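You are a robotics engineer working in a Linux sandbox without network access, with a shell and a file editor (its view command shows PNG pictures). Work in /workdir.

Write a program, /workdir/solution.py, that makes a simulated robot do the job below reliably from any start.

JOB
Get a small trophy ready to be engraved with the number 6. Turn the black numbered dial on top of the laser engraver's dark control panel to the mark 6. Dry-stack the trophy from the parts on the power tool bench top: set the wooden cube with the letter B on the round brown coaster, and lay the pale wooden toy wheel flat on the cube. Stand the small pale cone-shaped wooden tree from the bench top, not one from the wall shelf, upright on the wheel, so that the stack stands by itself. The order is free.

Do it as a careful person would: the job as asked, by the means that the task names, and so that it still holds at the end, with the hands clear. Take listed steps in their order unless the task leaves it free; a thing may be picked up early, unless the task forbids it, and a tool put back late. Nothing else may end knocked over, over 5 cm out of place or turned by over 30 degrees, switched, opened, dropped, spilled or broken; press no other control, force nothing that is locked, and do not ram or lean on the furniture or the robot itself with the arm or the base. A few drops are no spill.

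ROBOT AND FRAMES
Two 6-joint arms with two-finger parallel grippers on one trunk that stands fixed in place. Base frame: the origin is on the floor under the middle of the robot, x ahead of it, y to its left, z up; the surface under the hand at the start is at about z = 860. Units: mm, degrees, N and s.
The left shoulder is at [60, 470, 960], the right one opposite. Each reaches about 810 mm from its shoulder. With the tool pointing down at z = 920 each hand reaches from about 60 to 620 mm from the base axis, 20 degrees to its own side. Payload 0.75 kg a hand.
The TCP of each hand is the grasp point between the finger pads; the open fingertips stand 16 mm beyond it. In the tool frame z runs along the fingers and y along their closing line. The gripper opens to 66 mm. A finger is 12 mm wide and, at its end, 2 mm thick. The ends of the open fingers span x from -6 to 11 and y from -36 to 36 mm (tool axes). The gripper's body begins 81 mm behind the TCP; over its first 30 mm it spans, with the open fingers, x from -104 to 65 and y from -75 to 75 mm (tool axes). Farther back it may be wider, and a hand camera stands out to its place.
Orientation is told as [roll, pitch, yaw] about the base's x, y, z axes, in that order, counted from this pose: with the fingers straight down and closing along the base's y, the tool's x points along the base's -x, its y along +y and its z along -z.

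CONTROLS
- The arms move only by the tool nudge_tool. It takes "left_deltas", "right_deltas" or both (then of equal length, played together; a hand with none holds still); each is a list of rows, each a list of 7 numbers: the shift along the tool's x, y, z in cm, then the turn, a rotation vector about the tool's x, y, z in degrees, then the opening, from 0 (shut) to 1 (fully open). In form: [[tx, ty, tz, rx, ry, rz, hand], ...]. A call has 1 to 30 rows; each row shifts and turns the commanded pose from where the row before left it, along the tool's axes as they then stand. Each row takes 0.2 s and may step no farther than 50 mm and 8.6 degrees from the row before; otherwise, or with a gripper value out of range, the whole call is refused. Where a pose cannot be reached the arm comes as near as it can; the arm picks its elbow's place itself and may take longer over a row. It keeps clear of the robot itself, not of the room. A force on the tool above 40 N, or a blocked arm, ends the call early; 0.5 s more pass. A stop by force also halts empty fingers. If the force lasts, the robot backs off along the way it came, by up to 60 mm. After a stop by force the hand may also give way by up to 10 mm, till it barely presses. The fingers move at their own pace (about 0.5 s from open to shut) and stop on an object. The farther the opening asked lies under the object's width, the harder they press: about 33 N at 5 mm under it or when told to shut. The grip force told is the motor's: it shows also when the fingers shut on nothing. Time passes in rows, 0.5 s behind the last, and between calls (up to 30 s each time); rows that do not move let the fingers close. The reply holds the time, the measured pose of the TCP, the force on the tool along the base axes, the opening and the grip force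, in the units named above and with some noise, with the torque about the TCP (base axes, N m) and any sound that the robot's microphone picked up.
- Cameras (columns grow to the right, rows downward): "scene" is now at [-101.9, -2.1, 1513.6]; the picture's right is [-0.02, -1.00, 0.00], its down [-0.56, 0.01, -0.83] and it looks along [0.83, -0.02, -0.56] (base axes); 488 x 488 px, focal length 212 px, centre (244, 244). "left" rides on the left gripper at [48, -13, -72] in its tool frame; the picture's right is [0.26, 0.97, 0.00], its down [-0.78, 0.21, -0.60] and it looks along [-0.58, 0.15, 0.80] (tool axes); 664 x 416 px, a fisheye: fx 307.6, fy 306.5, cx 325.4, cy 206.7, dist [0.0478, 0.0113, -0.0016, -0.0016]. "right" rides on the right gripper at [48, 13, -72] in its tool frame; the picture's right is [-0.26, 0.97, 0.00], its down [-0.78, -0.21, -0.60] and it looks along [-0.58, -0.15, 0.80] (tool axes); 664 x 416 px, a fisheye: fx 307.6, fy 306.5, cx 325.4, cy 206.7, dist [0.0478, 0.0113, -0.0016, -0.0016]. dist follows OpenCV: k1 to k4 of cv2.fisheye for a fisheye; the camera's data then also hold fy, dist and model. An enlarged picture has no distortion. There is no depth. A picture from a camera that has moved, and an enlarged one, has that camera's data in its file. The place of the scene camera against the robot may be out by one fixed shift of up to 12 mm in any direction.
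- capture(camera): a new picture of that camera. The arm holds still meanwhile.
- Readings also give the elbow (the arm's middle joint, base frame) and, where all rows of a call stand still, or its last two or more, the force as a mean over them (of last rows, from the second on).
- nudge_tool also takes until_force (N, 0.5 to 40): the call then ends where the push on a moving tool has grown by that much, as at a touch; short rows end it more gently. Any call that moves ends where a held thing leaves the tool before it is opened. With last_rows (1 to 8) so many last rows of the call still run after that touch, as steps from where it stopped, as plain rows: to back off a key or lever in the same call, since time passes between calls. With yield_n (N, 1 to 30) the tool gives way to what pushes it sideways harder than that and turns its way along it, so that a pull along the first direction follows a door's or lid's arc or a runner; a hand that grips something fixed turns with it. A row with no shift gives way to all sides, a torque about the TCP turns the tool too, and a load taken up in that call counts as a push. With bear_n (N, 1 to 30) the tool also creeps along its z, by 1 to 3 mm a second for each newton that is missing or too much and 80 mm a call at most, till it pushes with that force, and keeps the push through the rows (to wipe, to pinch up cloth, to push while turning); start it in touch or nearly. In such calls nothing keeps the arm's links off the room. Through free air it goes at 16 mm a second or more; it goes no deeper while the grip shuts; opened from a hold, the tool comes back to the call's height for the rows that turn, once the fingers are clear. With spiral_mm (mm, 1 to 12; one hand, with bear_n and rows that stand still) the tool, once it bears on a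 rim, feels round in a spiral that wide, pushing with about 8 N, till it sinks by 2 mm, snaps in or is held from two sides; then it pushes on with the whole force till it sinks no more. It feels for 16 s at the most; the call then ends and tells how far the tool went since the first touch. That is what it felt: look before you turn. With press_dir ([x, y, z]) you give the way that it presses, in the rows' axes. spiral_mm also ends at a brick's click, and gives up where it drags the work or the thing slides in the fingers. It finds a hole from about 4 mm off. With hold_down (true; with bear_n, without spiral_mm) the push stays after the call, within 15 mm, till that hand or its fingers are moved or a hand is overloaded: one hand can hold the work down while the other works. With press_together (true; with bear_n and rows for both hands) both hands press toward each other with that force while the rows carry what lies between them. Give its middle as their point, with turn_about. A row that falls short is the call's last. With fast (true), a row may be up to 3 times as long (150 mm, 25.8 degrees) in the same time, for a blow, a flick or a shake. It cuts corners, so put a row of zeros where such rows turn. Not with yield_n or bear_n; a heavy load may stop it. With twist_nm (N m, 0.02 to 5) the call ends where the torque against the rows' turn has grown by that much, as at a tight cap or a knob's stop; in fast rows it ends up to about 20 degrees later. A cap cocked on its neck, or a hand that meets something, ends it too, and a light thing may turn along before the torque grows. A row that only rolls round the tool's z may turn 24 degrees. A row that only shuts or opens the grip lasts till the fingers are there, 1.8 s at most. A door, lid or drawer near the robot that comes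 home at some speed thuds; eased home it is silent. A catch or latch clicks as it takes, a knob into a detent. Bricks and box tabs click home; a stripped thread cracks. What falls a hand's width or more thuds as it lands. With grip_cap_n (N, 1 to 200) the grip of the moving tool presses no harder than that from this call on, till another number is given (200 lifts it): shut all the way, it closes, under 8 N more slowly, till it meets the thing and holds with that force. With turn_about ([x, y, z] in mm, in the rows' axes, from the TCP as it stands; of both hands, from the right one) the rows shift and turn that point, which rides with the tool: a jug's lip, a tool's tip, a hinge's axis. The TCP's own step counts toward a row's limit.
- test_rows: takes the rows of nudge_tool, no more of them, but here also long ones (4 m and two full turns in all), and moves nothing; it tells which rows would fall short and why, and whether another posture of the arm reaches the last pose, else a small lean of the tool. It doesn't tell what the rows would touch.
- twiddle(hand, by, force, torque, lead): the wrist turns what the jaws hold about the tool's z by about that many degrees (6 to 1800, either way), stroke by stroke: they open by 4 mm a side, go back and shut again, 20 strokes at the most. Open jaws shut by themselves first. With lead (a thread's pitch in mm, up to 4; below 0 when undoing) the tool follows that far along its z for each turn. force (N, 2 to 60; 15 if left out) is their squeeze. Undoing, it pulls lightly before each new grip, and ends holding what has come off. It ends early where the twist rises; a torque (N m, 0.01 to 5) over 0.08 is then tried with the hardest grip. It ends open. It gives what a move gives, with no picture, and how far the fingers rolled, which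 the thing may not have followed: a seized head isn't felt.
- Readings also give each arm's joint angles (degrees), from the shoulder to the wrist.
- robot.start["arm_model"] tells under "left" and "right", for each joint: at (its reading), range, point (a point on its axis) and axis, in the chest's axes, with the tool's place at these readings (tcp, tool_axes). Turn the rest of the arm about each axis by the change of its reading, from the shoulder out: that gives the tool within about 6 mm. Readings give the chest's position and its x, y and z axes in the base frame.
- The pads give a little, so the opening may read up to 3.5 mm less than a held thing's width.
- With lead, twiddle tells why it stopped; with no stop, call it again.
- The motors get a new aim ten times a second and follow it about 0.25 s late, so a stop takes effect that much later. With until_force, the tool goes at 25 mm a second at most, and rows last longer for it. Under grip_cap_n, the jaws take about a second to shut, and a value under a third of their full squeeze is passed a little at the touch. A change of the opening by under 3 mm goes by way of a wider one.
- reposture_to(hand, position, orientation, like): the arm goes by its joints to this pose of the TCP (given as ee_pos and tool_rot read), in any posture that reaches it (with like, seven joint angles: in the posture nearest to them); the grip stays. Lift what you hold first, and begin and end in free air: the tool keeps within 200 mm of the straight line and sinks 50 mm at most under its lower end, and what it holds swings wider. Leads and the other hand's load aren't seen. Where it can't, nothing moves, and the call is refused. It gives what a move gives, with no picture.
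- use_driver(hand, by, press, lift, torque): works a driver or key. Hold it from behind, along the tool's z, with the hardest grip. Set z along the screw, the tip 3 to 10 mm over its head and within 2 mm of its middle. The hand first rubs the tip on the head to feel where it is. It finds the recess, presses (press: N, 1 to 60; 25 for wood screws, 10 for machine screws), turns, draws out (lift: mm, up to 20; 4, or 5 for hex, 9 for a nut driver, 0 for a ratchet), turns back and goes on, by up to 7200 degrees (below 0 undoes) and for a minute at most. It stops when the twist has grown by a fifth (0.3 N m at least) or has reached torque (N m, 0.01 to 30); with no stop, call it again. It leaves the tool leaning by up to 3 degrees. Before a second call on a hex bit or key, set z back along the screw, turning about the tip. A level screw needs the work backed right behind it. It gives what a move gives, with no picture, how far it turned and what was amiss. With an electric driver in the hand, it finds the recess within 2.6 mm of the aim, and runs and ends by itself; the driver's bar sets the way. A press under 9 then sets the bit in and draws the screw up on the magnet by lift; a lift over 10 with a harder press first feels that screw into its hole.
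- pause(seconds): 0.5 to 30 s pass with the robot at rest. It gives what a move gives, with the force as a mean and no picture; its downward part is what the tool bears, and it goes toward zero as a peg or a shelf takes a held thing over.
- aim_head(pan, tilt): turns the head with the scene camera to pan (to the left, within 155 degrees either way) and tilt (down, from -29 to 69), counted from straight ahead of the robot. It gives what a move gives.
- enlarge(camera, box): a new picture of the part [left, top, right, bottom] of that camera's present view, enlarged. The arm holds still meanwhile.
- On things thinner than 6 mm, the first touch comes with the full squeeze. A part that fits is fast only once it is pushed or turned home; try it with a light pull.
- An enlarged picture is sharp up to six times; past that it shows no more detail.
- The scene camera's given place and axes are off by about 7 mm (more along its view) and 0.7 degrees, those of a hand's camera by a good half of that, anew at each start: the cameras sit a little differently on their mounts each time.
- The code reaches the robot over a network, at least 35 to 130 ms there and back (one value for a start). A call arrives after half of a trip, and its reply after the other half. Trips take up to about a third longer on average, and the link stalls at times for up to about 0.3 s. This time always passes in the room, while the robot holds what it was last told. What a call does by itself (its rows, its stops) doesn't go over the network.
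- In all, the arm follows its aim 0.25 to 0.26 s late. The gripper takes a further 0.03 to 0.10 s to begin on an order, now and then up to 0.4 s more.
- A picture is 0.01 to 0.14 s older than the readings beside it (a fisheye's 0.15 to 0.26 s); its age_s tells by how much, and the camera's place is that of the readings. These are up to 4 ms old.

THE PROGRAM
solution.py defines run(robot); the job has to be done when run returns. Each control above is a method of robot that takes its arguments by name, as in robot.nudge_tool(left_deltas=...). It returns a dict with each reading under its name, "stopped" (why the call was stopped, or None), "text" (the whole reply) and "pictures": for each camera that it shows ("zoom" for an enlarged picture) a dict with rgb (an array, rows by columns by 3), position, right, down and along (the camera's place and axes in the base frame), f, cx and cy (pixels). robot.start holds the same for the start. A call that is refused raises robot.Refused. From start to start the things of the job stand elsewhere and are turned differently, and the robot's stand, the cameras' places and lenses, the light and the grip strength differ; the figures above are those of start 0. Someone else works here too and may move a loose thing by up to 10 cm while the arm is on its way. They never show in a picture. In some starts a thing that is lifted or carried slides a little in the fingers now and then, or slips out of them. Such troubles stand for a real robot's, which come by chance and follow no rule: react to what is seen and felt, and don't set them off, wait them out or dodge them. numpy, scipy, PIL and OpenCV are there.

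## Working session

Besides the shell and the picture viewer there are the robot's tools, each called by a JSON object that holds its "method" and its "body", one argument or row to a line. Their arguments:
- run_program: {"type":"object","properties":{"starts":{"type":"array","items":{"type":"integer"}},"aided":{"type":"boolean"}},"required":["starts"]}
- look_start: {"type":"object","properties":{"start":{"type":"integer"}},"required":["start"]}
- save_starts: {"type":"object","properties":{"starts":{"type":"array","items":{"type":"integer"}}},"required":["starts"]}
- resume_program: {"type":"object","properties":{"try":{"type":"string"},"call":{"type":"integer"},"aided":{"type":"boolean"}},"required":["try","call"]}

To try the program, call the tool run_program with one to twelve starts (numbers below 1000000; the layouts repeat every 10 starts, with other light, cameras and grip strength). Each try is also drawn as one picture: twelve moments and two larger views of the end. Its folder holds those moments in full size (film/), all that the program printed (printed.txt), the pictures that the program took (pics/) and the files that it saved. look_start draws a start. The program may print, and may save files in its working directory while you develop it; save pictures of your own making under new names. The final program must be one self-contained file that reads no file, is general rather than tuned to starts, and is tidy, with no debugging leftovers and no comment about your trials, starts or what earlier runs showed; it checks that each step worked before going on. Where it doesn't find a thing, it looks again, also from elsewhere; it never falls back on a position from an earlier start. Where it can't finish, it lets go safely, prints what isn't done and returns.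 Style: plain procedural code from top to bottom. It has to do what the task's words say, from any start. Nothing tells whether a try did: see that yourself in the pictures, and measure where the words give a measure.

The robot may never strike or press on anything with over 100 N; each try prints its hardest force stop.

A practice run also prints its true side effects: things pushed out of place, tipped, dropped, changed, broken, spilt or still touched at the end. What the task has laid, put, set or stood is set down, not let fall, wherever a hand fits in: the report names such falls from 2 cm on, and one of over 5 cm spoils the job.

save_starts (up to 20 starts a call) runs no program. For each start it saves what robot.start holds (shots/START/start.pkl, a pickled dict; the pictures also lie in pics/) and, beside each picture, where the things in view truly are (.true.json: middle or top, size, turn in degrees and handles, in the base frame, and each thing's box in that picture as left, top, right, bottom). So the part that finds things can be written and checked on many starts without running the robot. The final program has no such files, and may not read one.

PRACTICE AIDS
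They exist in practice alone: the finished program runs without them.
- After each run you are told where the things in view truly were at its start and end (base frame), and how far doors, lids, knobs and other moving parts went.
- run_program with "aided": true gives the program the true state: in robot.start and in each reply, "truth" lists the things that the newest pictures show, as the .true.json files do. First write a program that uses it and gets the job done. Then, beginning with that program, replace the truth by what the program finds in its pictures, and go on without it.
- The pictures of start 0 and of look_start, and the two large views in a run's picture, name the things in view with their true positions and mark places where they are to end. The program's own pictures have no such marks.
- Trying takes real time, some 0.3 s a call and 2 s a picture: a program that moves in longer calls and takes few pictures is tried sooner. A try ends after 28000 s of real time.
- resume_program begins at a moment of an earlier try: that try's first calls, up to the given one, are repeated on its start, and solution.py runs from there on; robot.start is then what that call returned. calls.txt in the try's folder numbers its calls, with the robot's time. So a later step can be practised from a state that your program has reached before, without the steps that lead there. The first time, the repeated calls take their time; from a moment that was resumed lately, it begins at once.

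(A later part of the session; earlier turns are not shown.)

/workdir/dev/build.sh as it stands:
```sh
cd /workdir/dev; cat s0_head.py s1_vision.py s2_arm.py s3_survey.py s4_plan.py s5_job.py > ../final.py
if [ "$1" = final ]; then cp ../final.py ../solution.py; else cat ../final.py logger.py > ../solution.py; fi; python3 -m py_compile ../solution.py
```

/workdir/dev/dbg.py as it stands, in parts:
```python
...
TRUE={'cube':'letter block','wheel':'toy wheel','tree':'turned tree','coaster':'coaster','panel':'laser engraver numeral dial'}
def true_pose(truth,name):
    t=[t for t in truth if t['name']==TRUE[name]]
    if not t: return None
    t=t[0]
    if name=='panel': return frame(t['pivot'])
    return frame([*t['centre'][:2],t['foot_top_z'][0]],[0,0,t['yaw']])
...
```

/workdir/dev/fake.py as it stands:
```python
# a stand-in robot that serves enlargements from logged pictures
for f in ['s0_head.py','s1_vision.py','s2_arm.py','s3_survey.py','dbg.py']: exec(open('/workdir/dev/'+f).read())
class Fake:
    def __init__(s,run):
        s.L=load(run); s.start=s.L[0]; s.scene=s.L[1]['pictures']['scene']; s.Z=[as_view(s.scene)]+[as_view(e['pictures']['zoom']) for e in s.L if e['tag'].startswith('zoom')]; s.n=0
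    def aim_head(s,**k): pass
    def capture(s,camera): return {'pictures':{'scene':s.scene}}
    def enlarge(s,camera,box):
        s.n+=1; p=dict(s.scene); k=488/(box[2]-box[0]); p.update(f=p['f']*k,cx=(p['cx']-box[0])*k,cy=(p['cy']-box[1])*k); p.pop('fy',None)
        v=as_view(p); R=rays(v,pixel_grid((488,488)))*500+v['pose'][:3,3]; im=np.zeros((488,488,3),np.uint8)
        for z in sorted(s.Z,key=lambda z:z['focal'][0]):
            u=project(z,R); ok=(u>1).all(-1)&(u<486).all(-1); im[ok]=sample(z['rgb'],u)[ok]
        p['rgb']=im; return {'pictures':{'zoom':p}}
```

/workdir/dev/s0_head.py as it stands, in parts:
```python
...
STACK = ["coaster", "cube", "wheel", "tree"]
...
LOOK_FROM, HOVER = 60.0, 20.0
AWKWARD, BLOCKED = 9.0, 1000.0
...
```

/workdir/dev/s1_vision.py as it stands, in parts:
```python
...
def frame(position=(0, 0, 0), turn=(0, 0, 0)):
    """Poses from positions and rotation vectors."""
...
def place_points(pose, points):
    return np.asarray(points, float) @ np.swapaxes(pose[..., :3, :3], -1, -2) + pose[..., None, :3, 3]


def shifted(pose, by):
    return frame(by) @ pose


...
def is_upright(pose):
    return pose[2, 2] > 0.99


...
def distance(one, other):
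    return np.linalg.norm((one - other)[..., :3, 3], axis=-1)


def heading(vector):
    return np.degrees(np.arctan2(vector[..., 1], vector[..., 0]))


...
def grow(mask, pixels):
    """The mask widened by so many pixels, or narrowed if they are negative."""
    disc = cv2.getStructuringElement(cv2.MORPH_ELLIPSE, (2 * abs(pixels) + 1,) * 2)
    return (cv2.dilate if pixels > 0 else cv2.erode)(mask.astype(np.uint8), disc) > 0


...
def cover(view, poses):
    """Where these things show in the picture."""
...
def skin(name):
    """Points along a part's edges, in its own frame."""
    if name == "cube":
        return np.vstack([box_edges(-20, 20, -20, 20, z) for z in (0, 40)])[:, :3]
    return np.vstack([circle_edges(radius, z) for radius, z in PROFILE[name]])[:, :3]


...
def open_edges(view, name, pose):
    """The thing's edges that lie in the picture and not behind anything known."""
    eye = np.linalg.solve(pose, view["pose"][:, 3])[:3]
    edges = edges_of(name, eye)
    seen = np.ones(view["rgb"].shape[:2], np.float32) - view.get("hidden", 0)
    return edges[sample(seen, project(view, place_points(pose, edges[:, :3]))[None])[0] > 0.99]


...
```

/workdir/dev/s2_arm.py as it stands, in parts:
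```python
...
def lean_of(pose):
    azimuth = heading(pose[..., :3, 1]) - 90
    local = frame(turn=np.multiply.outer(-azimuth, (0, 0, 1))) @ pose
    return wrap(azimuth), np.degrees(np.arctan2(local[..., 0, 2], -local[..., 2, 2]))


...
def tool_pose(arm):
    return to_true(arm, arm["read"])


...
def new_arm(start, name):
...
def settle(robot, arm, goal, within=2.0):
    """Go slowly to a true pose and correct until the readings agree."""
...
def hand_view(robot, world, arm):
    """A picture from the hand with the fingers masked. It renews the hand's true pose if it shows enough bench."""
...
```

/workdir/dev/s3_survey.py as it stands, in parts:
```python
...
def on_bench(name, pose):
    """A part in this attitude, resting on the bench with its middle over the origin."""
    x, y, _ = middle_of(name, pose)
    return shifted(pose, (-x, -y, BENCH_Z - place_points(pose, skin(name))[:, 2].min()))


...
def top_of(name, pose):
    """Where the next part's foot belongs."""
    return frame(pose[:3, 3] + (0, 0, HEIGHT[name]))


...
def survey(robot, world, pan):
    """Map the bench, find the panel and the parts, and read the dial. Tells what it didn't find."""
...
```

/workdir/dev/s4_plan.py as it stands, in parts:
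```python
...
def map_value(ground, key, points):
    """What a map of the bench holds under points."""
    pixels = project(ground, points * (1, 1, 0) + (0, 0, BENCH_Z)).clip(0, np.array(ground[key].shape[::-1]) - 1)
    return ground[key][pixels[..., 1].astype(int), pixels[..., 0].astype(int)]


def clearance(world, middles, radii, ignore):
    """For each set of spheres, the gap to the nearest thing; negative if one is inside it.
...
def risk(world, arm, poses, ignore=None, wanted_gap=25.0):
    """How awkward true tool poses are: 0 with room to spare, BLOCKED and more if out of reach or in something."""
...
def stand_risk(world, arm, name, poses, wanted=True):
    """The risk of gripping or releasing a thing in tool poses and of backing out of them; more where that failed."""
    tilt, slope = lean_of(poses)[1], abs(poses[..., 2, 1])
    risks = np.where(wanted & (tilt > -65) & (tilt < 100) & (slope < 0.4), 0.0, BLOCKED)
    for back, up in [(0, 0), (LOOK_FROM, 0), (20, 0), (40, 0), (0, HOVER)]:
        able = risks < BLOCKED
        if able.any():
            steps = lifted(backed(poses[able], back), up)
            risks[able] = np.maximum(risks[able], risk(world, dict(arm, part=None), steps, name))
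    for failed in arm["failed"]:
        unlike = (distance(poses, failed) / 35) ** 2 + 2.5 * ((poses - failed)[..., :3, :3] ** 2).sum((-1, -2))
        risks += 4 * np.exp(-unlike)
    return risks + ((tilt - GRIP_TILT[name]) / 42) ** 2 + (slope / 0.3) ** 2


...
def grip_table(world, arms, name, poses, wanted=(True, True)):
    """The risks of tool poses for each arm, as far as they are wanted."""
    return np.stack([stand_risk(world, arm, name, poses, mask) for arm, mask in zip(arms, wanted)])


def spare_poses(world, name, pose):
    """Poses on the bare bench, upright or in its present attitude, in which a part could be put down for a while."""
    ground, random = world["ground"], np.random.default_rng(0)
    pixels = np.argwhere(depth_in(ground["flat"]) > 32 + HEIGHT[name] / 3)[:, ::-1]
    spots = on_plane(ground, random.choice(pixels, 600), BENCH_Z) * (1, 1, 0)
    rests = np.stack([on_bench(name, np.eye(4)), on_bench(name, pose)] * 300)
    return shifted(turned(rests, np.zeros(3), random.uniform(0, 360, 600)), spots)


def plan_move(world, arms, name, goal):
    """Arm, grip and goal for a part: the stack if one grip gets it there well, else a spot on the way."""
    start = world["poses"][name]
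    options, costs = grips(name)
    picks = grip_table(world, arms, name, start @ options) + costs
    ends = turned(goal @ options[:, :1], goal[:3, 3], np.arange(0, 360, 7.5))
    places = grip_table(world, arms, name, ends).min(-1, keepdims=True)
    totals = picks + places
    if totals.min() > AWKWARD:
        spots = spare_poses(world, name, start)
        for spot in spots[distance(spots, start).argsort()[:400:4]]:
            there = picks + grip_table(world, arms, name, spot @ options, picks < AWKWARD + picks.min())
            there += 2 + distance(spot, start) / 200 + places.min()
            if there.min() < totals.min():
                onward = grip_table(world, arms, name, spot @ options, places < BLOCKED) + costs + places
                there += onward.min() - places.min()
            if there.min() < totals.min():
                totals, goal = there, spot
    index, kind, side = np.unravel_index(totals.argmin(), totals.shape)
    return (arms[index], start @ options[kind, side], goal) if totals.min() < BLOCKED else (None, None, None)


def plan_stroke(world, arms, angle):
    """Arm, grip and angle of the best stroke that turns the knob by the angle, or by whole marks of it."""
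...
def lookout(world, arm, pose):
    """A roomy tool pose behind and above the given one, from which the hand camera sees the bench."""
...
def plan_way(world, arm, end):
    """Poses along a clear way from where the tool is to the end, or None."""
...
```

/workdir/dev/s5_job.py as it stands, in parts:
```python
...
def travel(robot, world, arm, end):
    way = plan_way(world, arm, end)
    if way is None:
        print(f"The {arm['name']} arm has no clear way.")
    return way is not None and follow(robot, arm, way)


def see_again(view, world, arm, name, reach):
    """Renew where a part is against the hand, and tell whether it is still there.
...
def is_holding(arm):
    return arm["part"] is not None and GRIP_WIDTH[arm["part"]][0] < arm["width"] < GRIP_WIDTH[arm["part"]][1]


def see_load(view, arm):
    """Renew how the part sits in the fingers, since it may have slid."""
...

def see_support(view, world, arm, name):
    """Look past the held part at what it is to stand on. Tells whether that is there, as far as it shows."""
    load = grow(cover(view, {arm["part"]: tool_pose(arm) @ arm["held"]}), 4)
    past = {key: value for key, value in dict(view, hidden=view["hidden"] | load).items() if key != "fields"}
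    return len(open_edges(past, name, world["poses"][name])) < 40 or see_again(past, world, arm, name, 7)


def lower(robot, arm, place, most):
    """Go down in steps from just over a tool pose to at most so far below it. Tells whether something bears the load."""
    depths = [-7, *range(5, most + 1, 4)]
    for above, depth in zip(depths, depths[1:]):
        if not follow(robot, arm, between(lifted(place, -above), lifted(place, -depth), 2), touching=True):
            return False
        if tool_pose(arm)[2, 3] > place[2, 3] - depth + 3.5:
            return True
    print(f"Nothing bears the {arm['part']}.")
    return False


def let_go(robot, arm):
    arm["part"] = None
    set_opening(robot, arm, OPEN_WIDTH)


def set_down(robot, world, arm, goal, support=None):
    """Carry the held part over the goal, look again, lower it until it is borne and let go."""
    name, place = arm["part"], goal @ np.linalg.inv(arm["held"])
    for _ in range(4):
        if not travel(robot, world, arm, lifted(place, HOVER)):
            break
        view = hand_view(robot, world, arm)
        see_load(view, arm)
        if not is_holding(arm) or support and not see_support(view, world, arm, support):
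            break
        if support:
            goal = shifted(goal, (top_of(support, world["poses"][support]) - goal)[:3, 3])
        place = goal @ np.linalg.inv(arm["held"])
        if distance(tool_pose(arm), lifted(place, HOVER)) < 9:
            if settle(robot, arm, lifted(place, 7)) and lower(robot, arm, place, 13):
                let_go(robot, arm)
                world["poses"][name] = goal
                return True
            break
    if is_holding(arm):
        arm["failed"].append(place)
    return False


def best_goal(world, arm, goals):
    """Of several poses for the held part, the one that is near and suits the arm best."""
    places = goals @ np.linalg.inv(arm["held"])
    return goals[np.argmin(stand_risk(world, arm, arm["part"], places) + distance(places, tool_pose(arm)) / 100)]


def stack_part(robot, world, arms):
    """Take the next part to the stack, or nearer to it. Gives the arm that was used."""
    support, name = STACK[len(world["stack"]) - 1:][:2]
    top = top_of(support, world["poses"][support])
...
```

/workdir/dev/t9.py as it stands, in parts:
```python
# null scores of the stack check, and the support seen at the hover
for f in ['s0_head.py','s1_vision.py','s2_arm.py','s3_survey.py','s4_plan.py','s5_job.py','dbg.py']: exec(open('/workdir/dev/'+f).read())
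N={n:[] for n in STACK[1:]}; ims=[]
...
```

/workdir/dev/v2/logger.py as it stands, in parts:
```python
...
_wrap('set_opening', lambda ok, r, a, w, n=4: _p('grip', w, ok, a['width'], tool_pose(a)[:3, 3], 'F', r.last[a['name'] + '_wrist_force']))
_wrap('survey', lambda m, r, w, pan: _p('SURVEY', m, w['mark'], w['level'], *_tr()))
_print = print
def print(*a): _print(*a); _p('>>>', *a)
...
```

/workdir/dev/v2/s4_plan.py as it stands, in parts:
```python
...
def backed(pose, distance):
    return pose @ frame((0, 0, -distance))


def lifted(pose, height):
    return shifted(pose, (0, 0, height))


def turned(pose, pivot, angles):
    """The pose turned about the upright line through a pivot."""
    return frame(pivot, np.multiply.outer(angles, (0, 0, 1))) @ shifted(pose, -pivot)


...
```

View /workdir/pics/a.png

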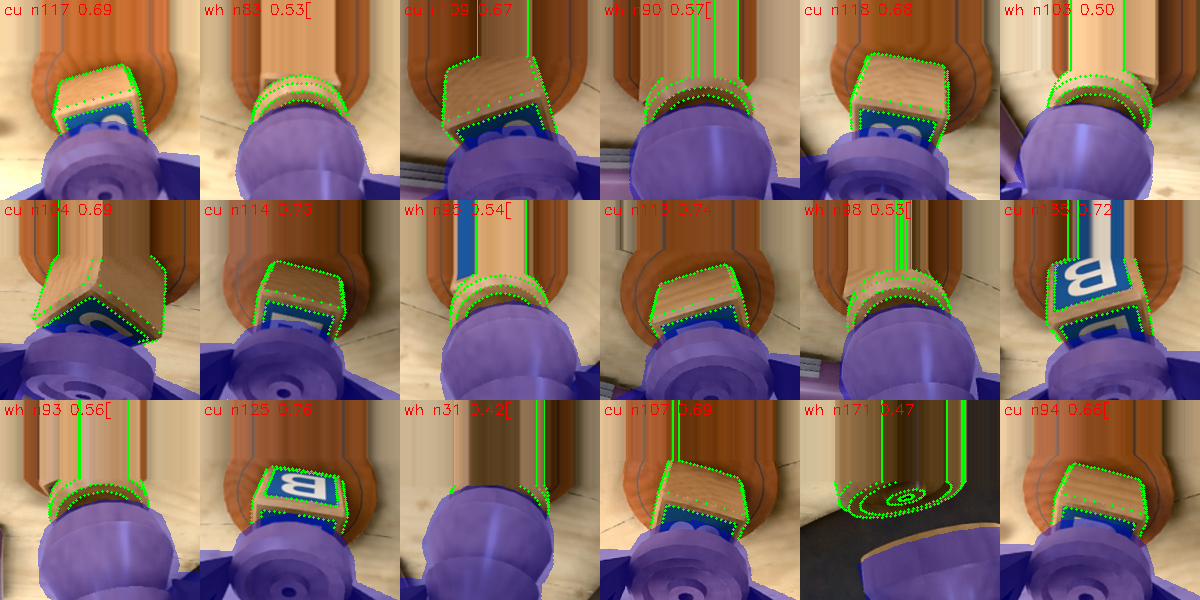

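```bash
cd /workdir/dev && python3 - <<'EOF'
def sub(path, old, new):
    s = open(path).read(); assert s.count(old) == 1, (path, old, s.count(old)); open(path, 'w').write(s.replace(old, new))
s = open('s5_job.py').read()
a, b = s.index('def see_support('), s.index('def lower(')
s = s[:a] + '''def see_support(view, world, arm, name):
    """Look past the held part at what it is to stand on. Tells whether that is there, or None if too little shows."""
    load = grow(cover(view, {arm["part"]: tool_pose(arm) @ arm["held"]}), 4)
    past = {key: value for key, value in dict(view, hidden=view["hidden"] | load).items() if key != "fields"}
    return see_again(past, world, arm, name, 7) if len(open_edges(past, name, world["poses"][name])) > 50 else None


''' + s[b:]
a, b = s.index('def set_down('), s.index('def best_goal(')
s = s[:a] + '''def set_down(robot, world, arm, goal, support=None):
    """Carry the held part over the goal, look again, lower it until it is borne and let go."""
    name, place = arm["part"], goal @ np.linalg.inv(arm["held"])
    stop, sure = lifted(place, HOVER), False
    # A hand that points nearly level does not see the bench, and sees the support only from some way back.
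    before = shifted(stop, place[:3, 2] * (-55, -55, 0))
    if support and lean_of(place)[1] > 45 and risk(world, arm, before[None], name)[0] < BLOCKED:
        stop = before
    for _ in range(4):
        if not travel(robot, world, arm, stop):
            break
        view = hand_view(robot, world, arm)
        see_load(view, arm)
        seen = see_support(view, world, arm, support) if support else True
        sure = (sure or view["located"]) if seen is None else seen
        if not sure or not is_holding(arm):
            break
        if support:
            goal = shifted(goal, (top_of(support, world["poses"][support]) - goal)[:3, 3])
        place = goal @ np.linalg.inv(arm["held"])
        stop = lifted(place, HOVER)
        if distance(tool_pose(arm), stop) > 9:
            continue
        if settle(robot, arm, lifted(place, 7)) and lower(robot, arm, place, 13):
            let_go(robot, arm)
            world["poses"][name] = goal
            return
        break
    if is_holding(arm):
        arm["failed"].append(place)


''' + s[b:]
open('s5_job.py', 'w').write(s)
sub('logger.py', "w['level']", "len(w['stack'])")
EOF
cat > t5.py <<'EOF'
exec(open('fake.py').read()); import time,sys
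ims=[]; W={}; _f=fit_loose
def fit_loose(v,n,g,c):
    P,sc=_f(v,n,g,c); S.append(f'{n[:2]}{sc:.2f}'+('' if is_upright(P) else 'T')); return P,sc
for s in (0,2,7,11,12,13,14,15,16,17,18,19):
    r=Fake(f'005_start{s}'); w={'stack':[]}; t=time.time(); S=[]; miss=survey(r,w,0); print(s,miss,r.n,'%.1fs'%(time.time()-t),w.get('mark'),[(w['poses'][n]-true_pose(r.start['truth'],n))[:3,3].round(0).astype(int).tolist() for n in TRUE] if not miss else '',*S)
    if miss: continue
    g=w['ground']; g.pop('fields',0); W[s]=(w,{k:v for k,v in r.start.items()})
pickle.dump(W,open('worlds.pkl','wb'))
EOF
cat > t6.py <<'EOF'
exec(open('fake.py').read()); exec(open('s4_plan.py').read()); exec(open('s5_job.py').read()); import time,sys
W=pickle.load(open('worlds.pkl','rb'))
def desc(arm,p): return f"{arm['name'][0]} az{lean_of(p)[0]:.0f} t{lean_of(p)[1]:.0f}"
for s in map(int,sys.argv[1:]):
    w,st=W[s]; arms=[new_arm(st,h) for h in('left','right')]; t=time.time()
    arm,pick,stroke=plan_stroke(w,arms,-90); print(s,'dial',desc(arm,pick),stroke,plan_way(w,arm,backed(pick,60)) is not None,'%.1fs'%(time.time()-t))
    for below,name in zip(STACK,STACK[1:]):
        top=top_of(below,w['poses'][below])
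        for k in range(3):
            t=time.time(); arm,pick,g=plan_move(w,arms,name,top); t1=time.time()-t
            if arm is None: print('  ',name,'NONE'); break
            ok=plan_way(w,arm,lookout(w,arm,pick)) is not None; r0=stand_risk(w,arm,name,pick[None])[0]
            start=w['poses'].pop(name); a=dict(arm,part=name,held=np.linalg.inv(pick)@start,read=lifted(pick,16),width=44)
            goal=best_goal(w,a,turned(top,top[:3,3],np.arange(0,360,5))) if g is top else g
            place=goal@np.linalg.inv(a['held']); way=plan_way(w,a,lifted(place,HOVER)); w['poses'][name]=goal
            print('  ',name,desc(arm,pick),'%.1f'%r0,'->',desc(arm,place),'%.1f'%stand_risk(w,a,name,place[None])[0],'' if g is top else g[:3,3].round(0),ok,'%.1fs %.1fs'%(t1,time.time()-t),None if way is None else ' '.join('%d'%h for h in (way@a['held'])[::2,2,3]-860))
            if g is top: break
EOF
python3 t5.py && (python3 t6.py 0 11 12 13 14 > /tmp/a.txt 2>&1 & python3 t6.py 15 16 7 18 19 > /tmp/b.txt 2>&1; wait; cat /tmp/a.txt /tmp/b.txt)
```

```text
0 [] 9 17.0s 3.05 [[-8, -4, 0], [-7, -4, 0], [-5, -5, 0], [-8, -4, 0], [-9, -4, 0]] tr0.54 cu0.62 wh0.55
2 [] 9 17.1s 3.0 [[-7, -5, 0], [-6, -4, 0], [-4, -4, 0], [-6, -4, 0], [-10, -6, 0]] tr0.55 cu0.56 wh0.57
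7 [] 9 18.5s 3.0 [[-7, -1, 0], [-10, -2, 0], [-11, -3, 0], [-10, -3, 0], [-7, -5, 0]] tr0.58 cu0.60 wh0.55
11 [] 9 17.9s 3.05 [[-6, -3, 0], [-5, -2, 0], [-1, -2, 0], [-6, -1, 0], [-11, 1, 0]] tr0.52 cu0.64 wh0.55
12 [] 9 21.1s 3.0 [[-1, 2, 0], [1, 1, 0], [4, 0, 0], [1, 2, 0], [-2, 2, 0]] tr0.55 cu0.51 wh0.55
13 [] 9 18.9s 2.95 [[7, 2, 0], [8, 3, 0], [10, 2, 0], [7, 3, 0], [3, 2, 0]] tr0.60 cu0.71 wh0.57
14 [] 9 18.2s 3.1 [[-3, -12, 0], [-4, -13, 0], [-4, -14, 0], [-6, -17, 0], [0, -15, 0]] tr0.54 cu0.54 wh0.54
15 [] 9 20.7s 3.0 [[7, 2, 0], [7, 3, 0], [9, 3, 0], [6, 3, 0], [4, 3, 0]] tr0.55 cu0.65 wh0.58
16 [] 9 20.4s 2.95 [[2, -4, 0], [2, -3, 0], [4, -3, 0], [1, -3, 0], [0, -3, 0]] tr0.55 cu0.67 wh0.56
17 [] 9 17.5s 3.05 [[-2, -12, 0], [-4, -11, 0], [-4, -11, 1], [-3, -12, 0], [-4, -14, 0]] tr0.53 cu0.66 wh0.56
18 [] 9 19.9s 2.95 [[2, 2, 0], [2, 2, 0], [2, 2, 0], [1, 1, 0], [3, 0, 0]] tr0.57 cu0.63 wh0.57
19 [] 9 19.1s 3.0 [[-2, -5, 0], [-1, -5, 0], [3, -6, 0], [-2, -4, 0], [-10, -3, 0]] tr0.60 cu0.64 wh0.57
0 dial l az8 t44 -90 True 1.7s
   cube r az68 t44 1.3 -> r az25 t44 1.0  True 0.7s 2.4s 19 25 32 40 39 39 36
   wheel r az53 t16 0.0 -> r az28 t16 0.9  True 0.5s 2.3s 24 41 60 82 78 74
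   tree r az38 t28 0.1 -> r az48 t28 0.1  True 0.3s 2.2s 19 26 39 59 80 92 91 88
11 dial l az16 t32 -90 True 1.7s
   cube r az66 t24 0.0 -> r az50 t24 0.3  True 0.6s 2.3s 17 22 27 31 34 37 34
   wheel r az60 t20 0.0 -> r az50 t20 0.8  True 0.4s 2.0s 16 28 50 73 73 73
   tree r az45 t28 0.0 -> r az50 t28 0.1  True 0.3s 1.8s 21 21 21 22 35 61 87 87 87 88
12 dial l az8 t48 -60.0 True 1.0s
   cube r az63 t60 3.5 -> r az-8 t60 2.6 [ 425. -287.  860.] True 0.3s 2.1s 17 21 24 33 45 58 71 83 96 109 122 134 131 111 91 72 52 32 21 20
   cube r az-8 t32 0.5 -> r az30 t32 0.3  True 0.1s 1.6s 18 23 29 39 50 54 51 48 45 42 39 36 34
   wheel r az30 t32 0.2 -> r az30 t32 1.0  True 0.2s 1.7s 24 40 57 68 73 76 77 79 75
   tree r az38 t36 0.1 -> r az32 t36 0.1  True 0.1s 1.8s 18 24 30 55 79 93 96 88
13 dial l az15 t48 -90 True 1.0s
   cube r az42 t40 1.0 -> r az45 t40 0.6  True 0.5s 2.1s 19 26 33 33 32 32 32 32 32 32 31 32 34 36 35
   wheel r az53 t16 0.0 -> r az42 t16 0.9  True 0.4s 2.0s 18 26 36 47 57 66 74 75
   tree r az38 t28 0.1 -> r az32 t28 0.1  True 0.2s 1.7s 24 40 55 71 93 92 90 88
14 dial l az29 t24 -90 True 1.6s
   cube l az-50 t28 0.0 -> l az-15 t28 0.7  True 0.2s 1.7s 18 22 23 25 26 28 29 32 35 37 40 37
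   wheel l az-52 t28 0.0 -> l az-22 t28 1.1  True 0.3s 2.0s 17 21 24 28 31 35 42 51 61 71 75
   tree l az-60 t36 0.0 -> l az-20 t36 0.1  True 0.2s 1.8s 22 22 23 23 24 24 25 26 26 52 77 89 88 88
15 dial l az0 t44 -60.0 True 1.3s
   cube r az23 t36 0.4 -> r az35 t36 0.4  True 0.3s 2.4s 19 23 24 25 27 30 33 36 39
   wheel r az30 t36 0.4 -> r az35 t36 1.0  True 0.4s 2.3s 17 31 44 57 62 67 72 74
   tree r az15 t40 0.5 -> r az40 t40 0.1  True 0.2s 1.9s 19 25 32 49 66 84 94 96 88
16 dial l az-0 t44 -60.0 True 1.1s
   cube r az90 t32 0.2 -> r az45 t32 0.3  True 0.4s 2.1s 17 21 25 29 32 34 36 39
   wheel r az30 t32 0.2 -> r az45 t32 0.9  True 0.4s 2.1s 19 27 40 61 76 79 74
   tree r az22 t36 0.3 -> r az48 t36 0.1  True 0.2s 2.0s 19 27 38 49 61 72 83 88 88
7 dial l az22 t32 -90 True 1.6s
   cube l az32 t32 1.0 -> l az-5 t32 0.6  True 0.5s 2.1s 23 37 51 47 43 40 39 37 35 34
   wheel l az-60 t16 0.0 -> l az-10 t16 1.0  True 0.5s 2.3s 19 25 37 49 68 80 78 76 74
   tree l az-60 t36 0.0 -> l az-5 t36 0.4  True 0.3s 2.2s 20 28 36 48 61 73 85 90 88
18 dial l az22 t32 -90 True 1.4s
   cube r az38 t36 0.2 -> r az45 t36 0.4  True 0.3s 1.7s 20 28 27 34 37 35 34
   wheel l az-60 t24 0.0 -> l az-45 t24 0.9  True 0.5s 2.5s 18 27 39 52 62 69 76 74
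   tree l az-60 t36 0.0 -> l az-40 t36 0.1  True 0.3s 2.4s 20 28 39 54 68 75 82 86 88
19 dial l az15 t28 -90 True 1.9s
   cube r az84 t28 0.1 -> r az50 t28 0.3  True 0.5s 1.8s 19 25 31 37 38 38 38 34
   wheel l az-60 t24 0.0 -> l az-40 t24 0.9  True 0.4s 1.8s 20 29 38 59 70 71 74
   tree l az-61 t37 0.0 -> l az-45 t36 0.1  True 0.2s 2.7s 19 27 34 54 74 93 90 89 88
```

```bash
cd /workdir/dev && python3 - <<'EOF'
def sub(path, old, new):
    s = open(path).read(); assert s.count(old) == 1, (path, old, s.count(old)); open(path, 'w').write(s.replace(old, new))
sub('s4_plan.py', '''        for spot in spots[distance(spots, start).argsort()[:400:4]]:
            there = picks + grip_table(world, arms, name, spot @ options, picks < AWKWARD + picks.min())
            there += 2 + distance(spot, start) / 200 + places.min()
''', '''        for spot in spots[distance(spots, start).argsort()]:
            outset = picks + 1 + distance(spot, start) / 100 + places.min()
            there = outset + grip_table(world, arms, name, spot @ options, outset < min(totals.min(), BLOCKED))
''')
EOF
cat > t10.py <<'EOF'
exec(open('fake.py').read()); exec(open('s4_plan.py').read()); exec(open('s5_job.py').read()); import time,sys,copy
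W=pickle.load(open('worlds.pkl','rb')); rng=np.random.default_rng(int(sys.argv[1]))
def desc(arm,p): return f"{arm['name'][0]}{lean_of(p)[0]:.0f}/{lean_of(p)[1]:.0f}"
cases=[('cube',0),('cube',90),('cube',-90),('tree',104),('tree',104),('wheel',90),('wheel',0),('cube',180),('tree',0)]
for it in range(int(sys.argv[2])):
    s=list(W)[rng.integers(len(W))]; w0,st=W[s]; w=dict(w0,poses=dict(w0['poses'])); arms=[new_arm(st,h) for h in('left','right')]; name,tilt=cases[it%len(cases)]
    for below,n in zip(STACK,STACK[1:STACK.index(name)]): w['poses'][n]=top_of(below,w['poses'][below])
    old=w['poses'].pop(name); top=top_of(STACK[STACK.index(name)-1],w['poses'][STACK[STACK.index(name)-1]])
    while True:
        xy=old[:2,3]+(top-old)[:2,3]*rng.uniform(0,1)+rng.normal(size=2)*45
        P=shifted(turned(on_bench(name,frame(turn=(0,tilt,0))),np.zeros(3),rng.uniform(0,360)),(*xy,0))
        pts=place_points(P,skin(name))+(0,0,1)
        if clearance(w,pts[None],np.zeros(len(pts)),None)[0]>0.5 and map_value(w['ground'],'edge',pts).min()>0: break
    w['poses'][name]=P; out=[]; t=time.time()
    for k in range(4):
        arm,pick,g=plan_move(w,arms,name,top)
        if arm is None: out.append('NONE'); break
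        lo=lookout(w,arm,pick); ok=plan_way(w,arm,lo) is not None and plan_way(w,dict(arm,read=lo),backed(pick,60)) is not None; r0=stand_risk(w,arm,name,pick[None])[0]
        start=w['poses'].pop(name); a=dict(arm,part=name,held=np.linalg.inv(pick)@start,read=lifted(pick,16),width=44)
        goal=best_goal(w,a,turned(top,top[:3,3],np.arange(0,360,5))) if g is top else g
        place=goal@np.linalg.inv(a['held']); way=plan_way(w,a,lifted(place,HOVER)); w['poses'][name]=goal
        out.append('%s(%.1f)>%s(%.1f)%s %s'%(desc(arm,pick),r0,desc(arm,place),stand_risk(w,a,name,place[None])[0],'' if ok else ' NOWAY1','NOWAY2' if way is None else 'n%d h%d'%(len(way),(way@a['held'])[:,2,3].max()-860)))
        if g is top: break
    print(s,name,tilt,xy.round(0),'%.0f'%heading(P[:3,2]),' | '.join(out),'%.0fs'%(time.time()-t),flush=True)
EOF
(python3 t10.py 1 27 > /tmp/a.txt 2>&1 & python3 t10.py 2 27 > /tmp/b.txt 2>&1; wait; cat /tmp/a.txt /tmp/b.txt | sort -k2,3 -s; python3 t6.py 12 2 | grep cube)
```

```text
13 cube -90 [438.  49.] -35 NONE 1s
18 cube -90 [426.  64.] -103 r77/46(2.3)>r-100/-44(4.1) n46 h63 3s
14 cube -90 [573.  79.] -49 l-49/26(1.8)>l40/26(0.7) n25 h50 | l40/-22(5.7)>l20/68(3.0) n27 h49 7s
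7 cube -90 [395. 109.] 61 l-119/-10(1.8)>l-22/-10(0.9) n30 h51 | l158/-42(3.2)>l-5/48(1.3) n51 h53 10s
15 cube -90 [494. -24.] -104 r76/26(0.5)>r9/26(0.2) n20 h42 | r-171/-42(3.5)>r35/48(0.7) n42 h51 8s
13 cube -90 [487. -61.] 51 r51/10(0.7)>r152/10(1.7) n29 h48 | r152/-26(2.1)>r-40/64(2.5) n50 h68 9s
13 cube 0 [408.  40.] 0 r108/40(1.0)>r45/40(0.6) n18 h39 4s
17 cube 0 [395. 118.] 0 r40/40(0.5)>r50/40(0.4) n11 h34 3s
2 cube 0 [552. 100.] 0 r71/56(4.1)>r40/56(1.7) n13 h27 | r40/40(0.2)>r30/40(0.4) n24 h44 7s
18 cube 0 [403. -33.] 0 l-54/24(0.0)>l-40/24(0.3) n12 h38 3s
7 cube 0 [468. 131.] 0 r27/56(3.9)>r30/56(1.3) n8 h41 3s
15 cube 0 [496.   3.] 0 r14/36(0.3)>r35/36(0.4) n10 h38 2s
15 cube 180 [493.  -1.] 53 NONE 2s
17 cube 180 [322. 154.] 155 NONE 2s
18 cube 180 [360.  88.] -9 NONE 3s
12 cube 180 [606. -31.] 71 NONE 2s
17 cube 180 [388.  92.] -9 NONE 2s
16 cube 180 [421.  14.] 40 NONE 3s
14 cube 90 [344. 188.] 119 l-61/2(0.5)>l27/2(0.6) n25 h43 | l-153/-34(2.6)>l15/56(1.6) n44 h57 9s
18 cube 90 [430.  70.] -128 r52/42(1.5)>r-95/-48(4.3) n41 h58 3s
11 cube 90 [322.  12.] -121 r59/42(1.9)>r165/-48(3.9) n35 h53 4s
11 cube 90 [397.  43.] 99 r99/22(1.7)>r153/22(2.6) n27 h113 | r153/-42(2.9)>r30/48(1.1) n37 h47 10s
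18 cube 90 [394.  83.] 132 l-48/6(0.4)>l88/6(1.7) n42 h55 | l-92/-26(1.6)>l15/64(2.4) n36 h54 9s
14 cube 90 [363. 184.] -118 l-118/-38(2.5)>l0/52(1.3) n36 h46 3s
14 tree 0 [560.  45.] 0 l-34/36(0.0)>l-18/36(0.1) n11 h93 2s
11 tree 0 [ 379. -151.] 0 r43/28(0.0)>r50/28(0.1) n14 h88 2s
0 tree 0 [ 411. -155.] 0 r45/28(0.1)>r48/28(0.1) n11 h102 3s
19 tree 0 [ 394. -103.] 0 l-60/36(0.0)>l-45/36(0.1) n15 h91 3s
19 tree 0 [513. -62.] 0 r70/36(0.2)>r48/36(0.1) n11 h93 2s
11 tree 0 [ 334. -201.] 0 r43/28(0.1)>r48/28(0.1) n22 h88 3s
17 tree 104 [387. -93.] 101 r103/-24(2.3)>r2/80(2.3) n36 h98 4s
13 tree 104 [ 409. -234.] -165 r-165/-36(4.0)>r-40/68(1.6) n57 h88 4s
16 tree 104 [433. -20.] 174 r174/-32(3.3)>r-5/72(1.8) n48 h127 3s
15 tree 104 [ 527. -154.] -41 r-43/-16(2.2)>r-8/88(3.1) n30 h88 3s
13 tree 104 [ 569. -231.] 73 r77/-9(4.2)>r-35/96(3.6) n38 h113 6s
12 tree 104 [ 506. -137.] -10 r-12/-8(1.9)>r-18/96(3.8) n31 h88 3s
15 tree 104 [500. -92.] -114 r-114/-40(4.3)>r-5/64(1.2) n38 h88 4s
12 tree 104 [ 506. -190.] 73 r75/-12(1.6)>r-18/92(3.4) n34 h97 3s
17 tree 104 [339. -88.] -33 r-33/-28(2.6)>r0/76(2.0) n29 h93 3s
13 tree 104 [557. -40.] -157 r-161/-37(5.5)>r-40/68(1.6) NOWAY1 n62 h88 4s
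7 tree 104 [346. -38.] 169 r169/-32(3.1)>r100/72(1.7) n33 h101 3s
18 tree 104 [449.  -7.] 87 l91/-9(5.5)>l15/96(3.7) n36 h116 4s
13 wheel 0 [ 377. -116.] 0 r58/8(0.1)>r7/8(1.1) n15 h79 2s
15 wheel 0 [449. -76.] 0 r-22/40(1.0)>r18/40(1.4) n13 h79 2s
15 wheel 0 [526. -88.] 0 r-16/36(2.6)>r22/36(1.6) n13 h76 2s
13 wheel 0 [426. -56.] 0 r52/20(0.0)>r3/20(1.0) n14 h78 3s
17 wheel 0 [384.  85.] 0 l4/20(0.4)>l-5/20(1.0) n11 h79 3s
18 wheel 0 [392. -32.] 0 l-55/28(0.0)>l-8/28(1.1) n14 h75 3s
13 wheel 90 [ 416. -101.] 42 r42/-6(0.5)>r-30/84(5.2) n33 h74 3s
0 wheel 90 [ 376. -172.] -61 r-61/-6(3.7)>r-2/84(5.0) n29 h85 3s
11 wheel 90 [309.  -8.] 106 l-74/38(0.4)>l-175/-52(4.4) n35 h74 3s
12 wheel 90 [656. -76.] -128 r52/46(3.8)>r-158/-44(5.3) n45 h105 4s
19 wheel 90 [311.  41.] -119 l-119/-26(1.6)>l8/64(3.0) n42 h74 4s
15 wheel 90 [ 432. -109.] -14 NONE 1s
   cube r az63 t60 3.5 -> r az10 t60 1.6 [430.  86. 860.] True 1.2s 3.2s 22 24 26 21 21 20 20 20 19
   cube r az100 t44 0.8 -> r az45 t44 0.6  True 0.2s 2.0s 19 27 34 48 62 76 66 56 47 37 35 34
   cube r az62 t60 2.7 -> r az10 t60 1.9 [413.  73. 860.] True 0.7s 2.2s 17 21 26 20 20 20 20 19
   cube r az100 t36 0.4 -> r az30 t36 0.4  True 0.2s 2.0s 20 28 36 43 51 58 54 51 47 44 39 34
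```

```bash
cd /workdir/dev && python3 - <<'EOF'
def sub(path, old, new):
    s = open(path).read(); assert s.count(old) == 1, (path, old, s.count(old)); open(path, 'w').write(s.replace(old, new))
sub('s4_plan.py', '(tilt < 100)', '(tilt < 82)')
sub('s4_plan.py', '''    """Poses on the bare bench, upright or in its present attitude, in which a part could be put down for a while."""
''', '''    """Poses on the bare bench in which a part could be put down for a while, as it is or more upright."""
''')
sub('s4_plan.py', '''    rests = np.stack([on_bench(name, np.eye(4)), on_bench(name, pose)] * 300)
''', '''    righted = frame(turn=(0, 0 if pose[2, 2] > -0.7 else 90, 0))
    rests = np.stack([on_bench(name, righted), on_bench(name, pose)] * 300)
''')
EOF
(python3 t10.py 1 27 > /tmp/a.txt 2>&1 & python3 t10.py 2 27 > /tmp/b.txt 2>&1; wait; cat /tmp/a.txt /tmp/b.txt | sort -k2,3 -s | grep -E 'cube 180|tree 104|wheel 90'); sh build.sh
```

```text
15 cube 180 [493.  -1.] 53 NONE 3s
17 cube 180 [322. 154.] 155 l155/-40(3.2)>l-8/50(1.5) n50 h72 | l-8/-26(2.2)>l0/64(2.6) n26 h43 9s
18 cube 180 [360.  88.] -9 NONE 3s
12 cube 180 [606. -31.] 71 NONE 2s
17 cube 180 [388.  92.] -9 NONE 3s
16 cube 180 [421.  14.] 40 NONE 3s
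17 tree 104 [387. -93.] 101 r103/-24(2.3)>r2/80(2.3) n36 h98 3s
13 tree 104 [ 409. -234.] -165 r-165/-36(4.0)>r-40/68(1.6) n57 h88 3s
16 tree 104 [433. -20.] 174 r174/-32(3.3)>r-5/72(1.8) n48 h127 4s
15 tree 104 [ 527. -154.] -41 r-45/-29(3.3)>r-10/76(2.0) n29 h88 3s
13 tree 104 [ 569. -231.] 73 r-103/5(4.6)>r-22/5(1.6) n28 h127 | r157/-28(3.0)>r-38/76(2.1) n51 h102 9s
12 tree 104 [ 506. -137.] -10 r168/8(2.1)>r18/8(0.6) n40 h51 | r-162/-40(4.4)>r-18/64(1.3) n55 h88 10s
15 tree 104 [500. -92.] -114 r-114/-40(4.3)>r-5/64(1.2) n38 h88 3s
12 tree 104 [ 506. -190.] 73 r76/-25(4.3)>r-20/80(2.3) n36 h98 3s
17 tree 104 [339. -88.] -33 r-33/-28(2.6)>r0/76(2.0) n29 h93 4s
13 tree 104 [557. -40.] -157 r-161/-37(5.5)>r-40/68(1.6) NOWAY1 n62 h88 4s
7 tree 104 [346. -38.] 169 r169/-32(3.1)>r100/72(1.7) n33 h101 4s
18 tree 104 [449.  -7.] 87 r-89/5(6.1)>r53/5(1.7) n43 h80 | r-130/-32(3.4)>r95/72(1.7) n59 h178 8s
13 wheel 90 [ 416. -101.] 42 r42/-10(2.2)>r-28/80(4.8) n33 h74 5s
0 wheel 90 [ 376. -172.] -61 r-61/10(1.8)>r71/10(0.2) n41 h60 | r71/-14(0.9)>r118/76(4.3) n31 h85 9s
11 wheel 90 [309.  -8.] 106 l-74/38(0.4)>l-175/-52(4.4) n35 h74 4s
12 wheel 90 [656. -76.] -128 r52/46(3.8)>r-158/-44(5.3) n45 h105 5s
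19 wheel 90 [311.  41.] -119 l-119/-26(1.6)>l8/64(3.0) n42 h74 4s
15 wheel 90 [ 432. -109.] -14 NONE 1s
```

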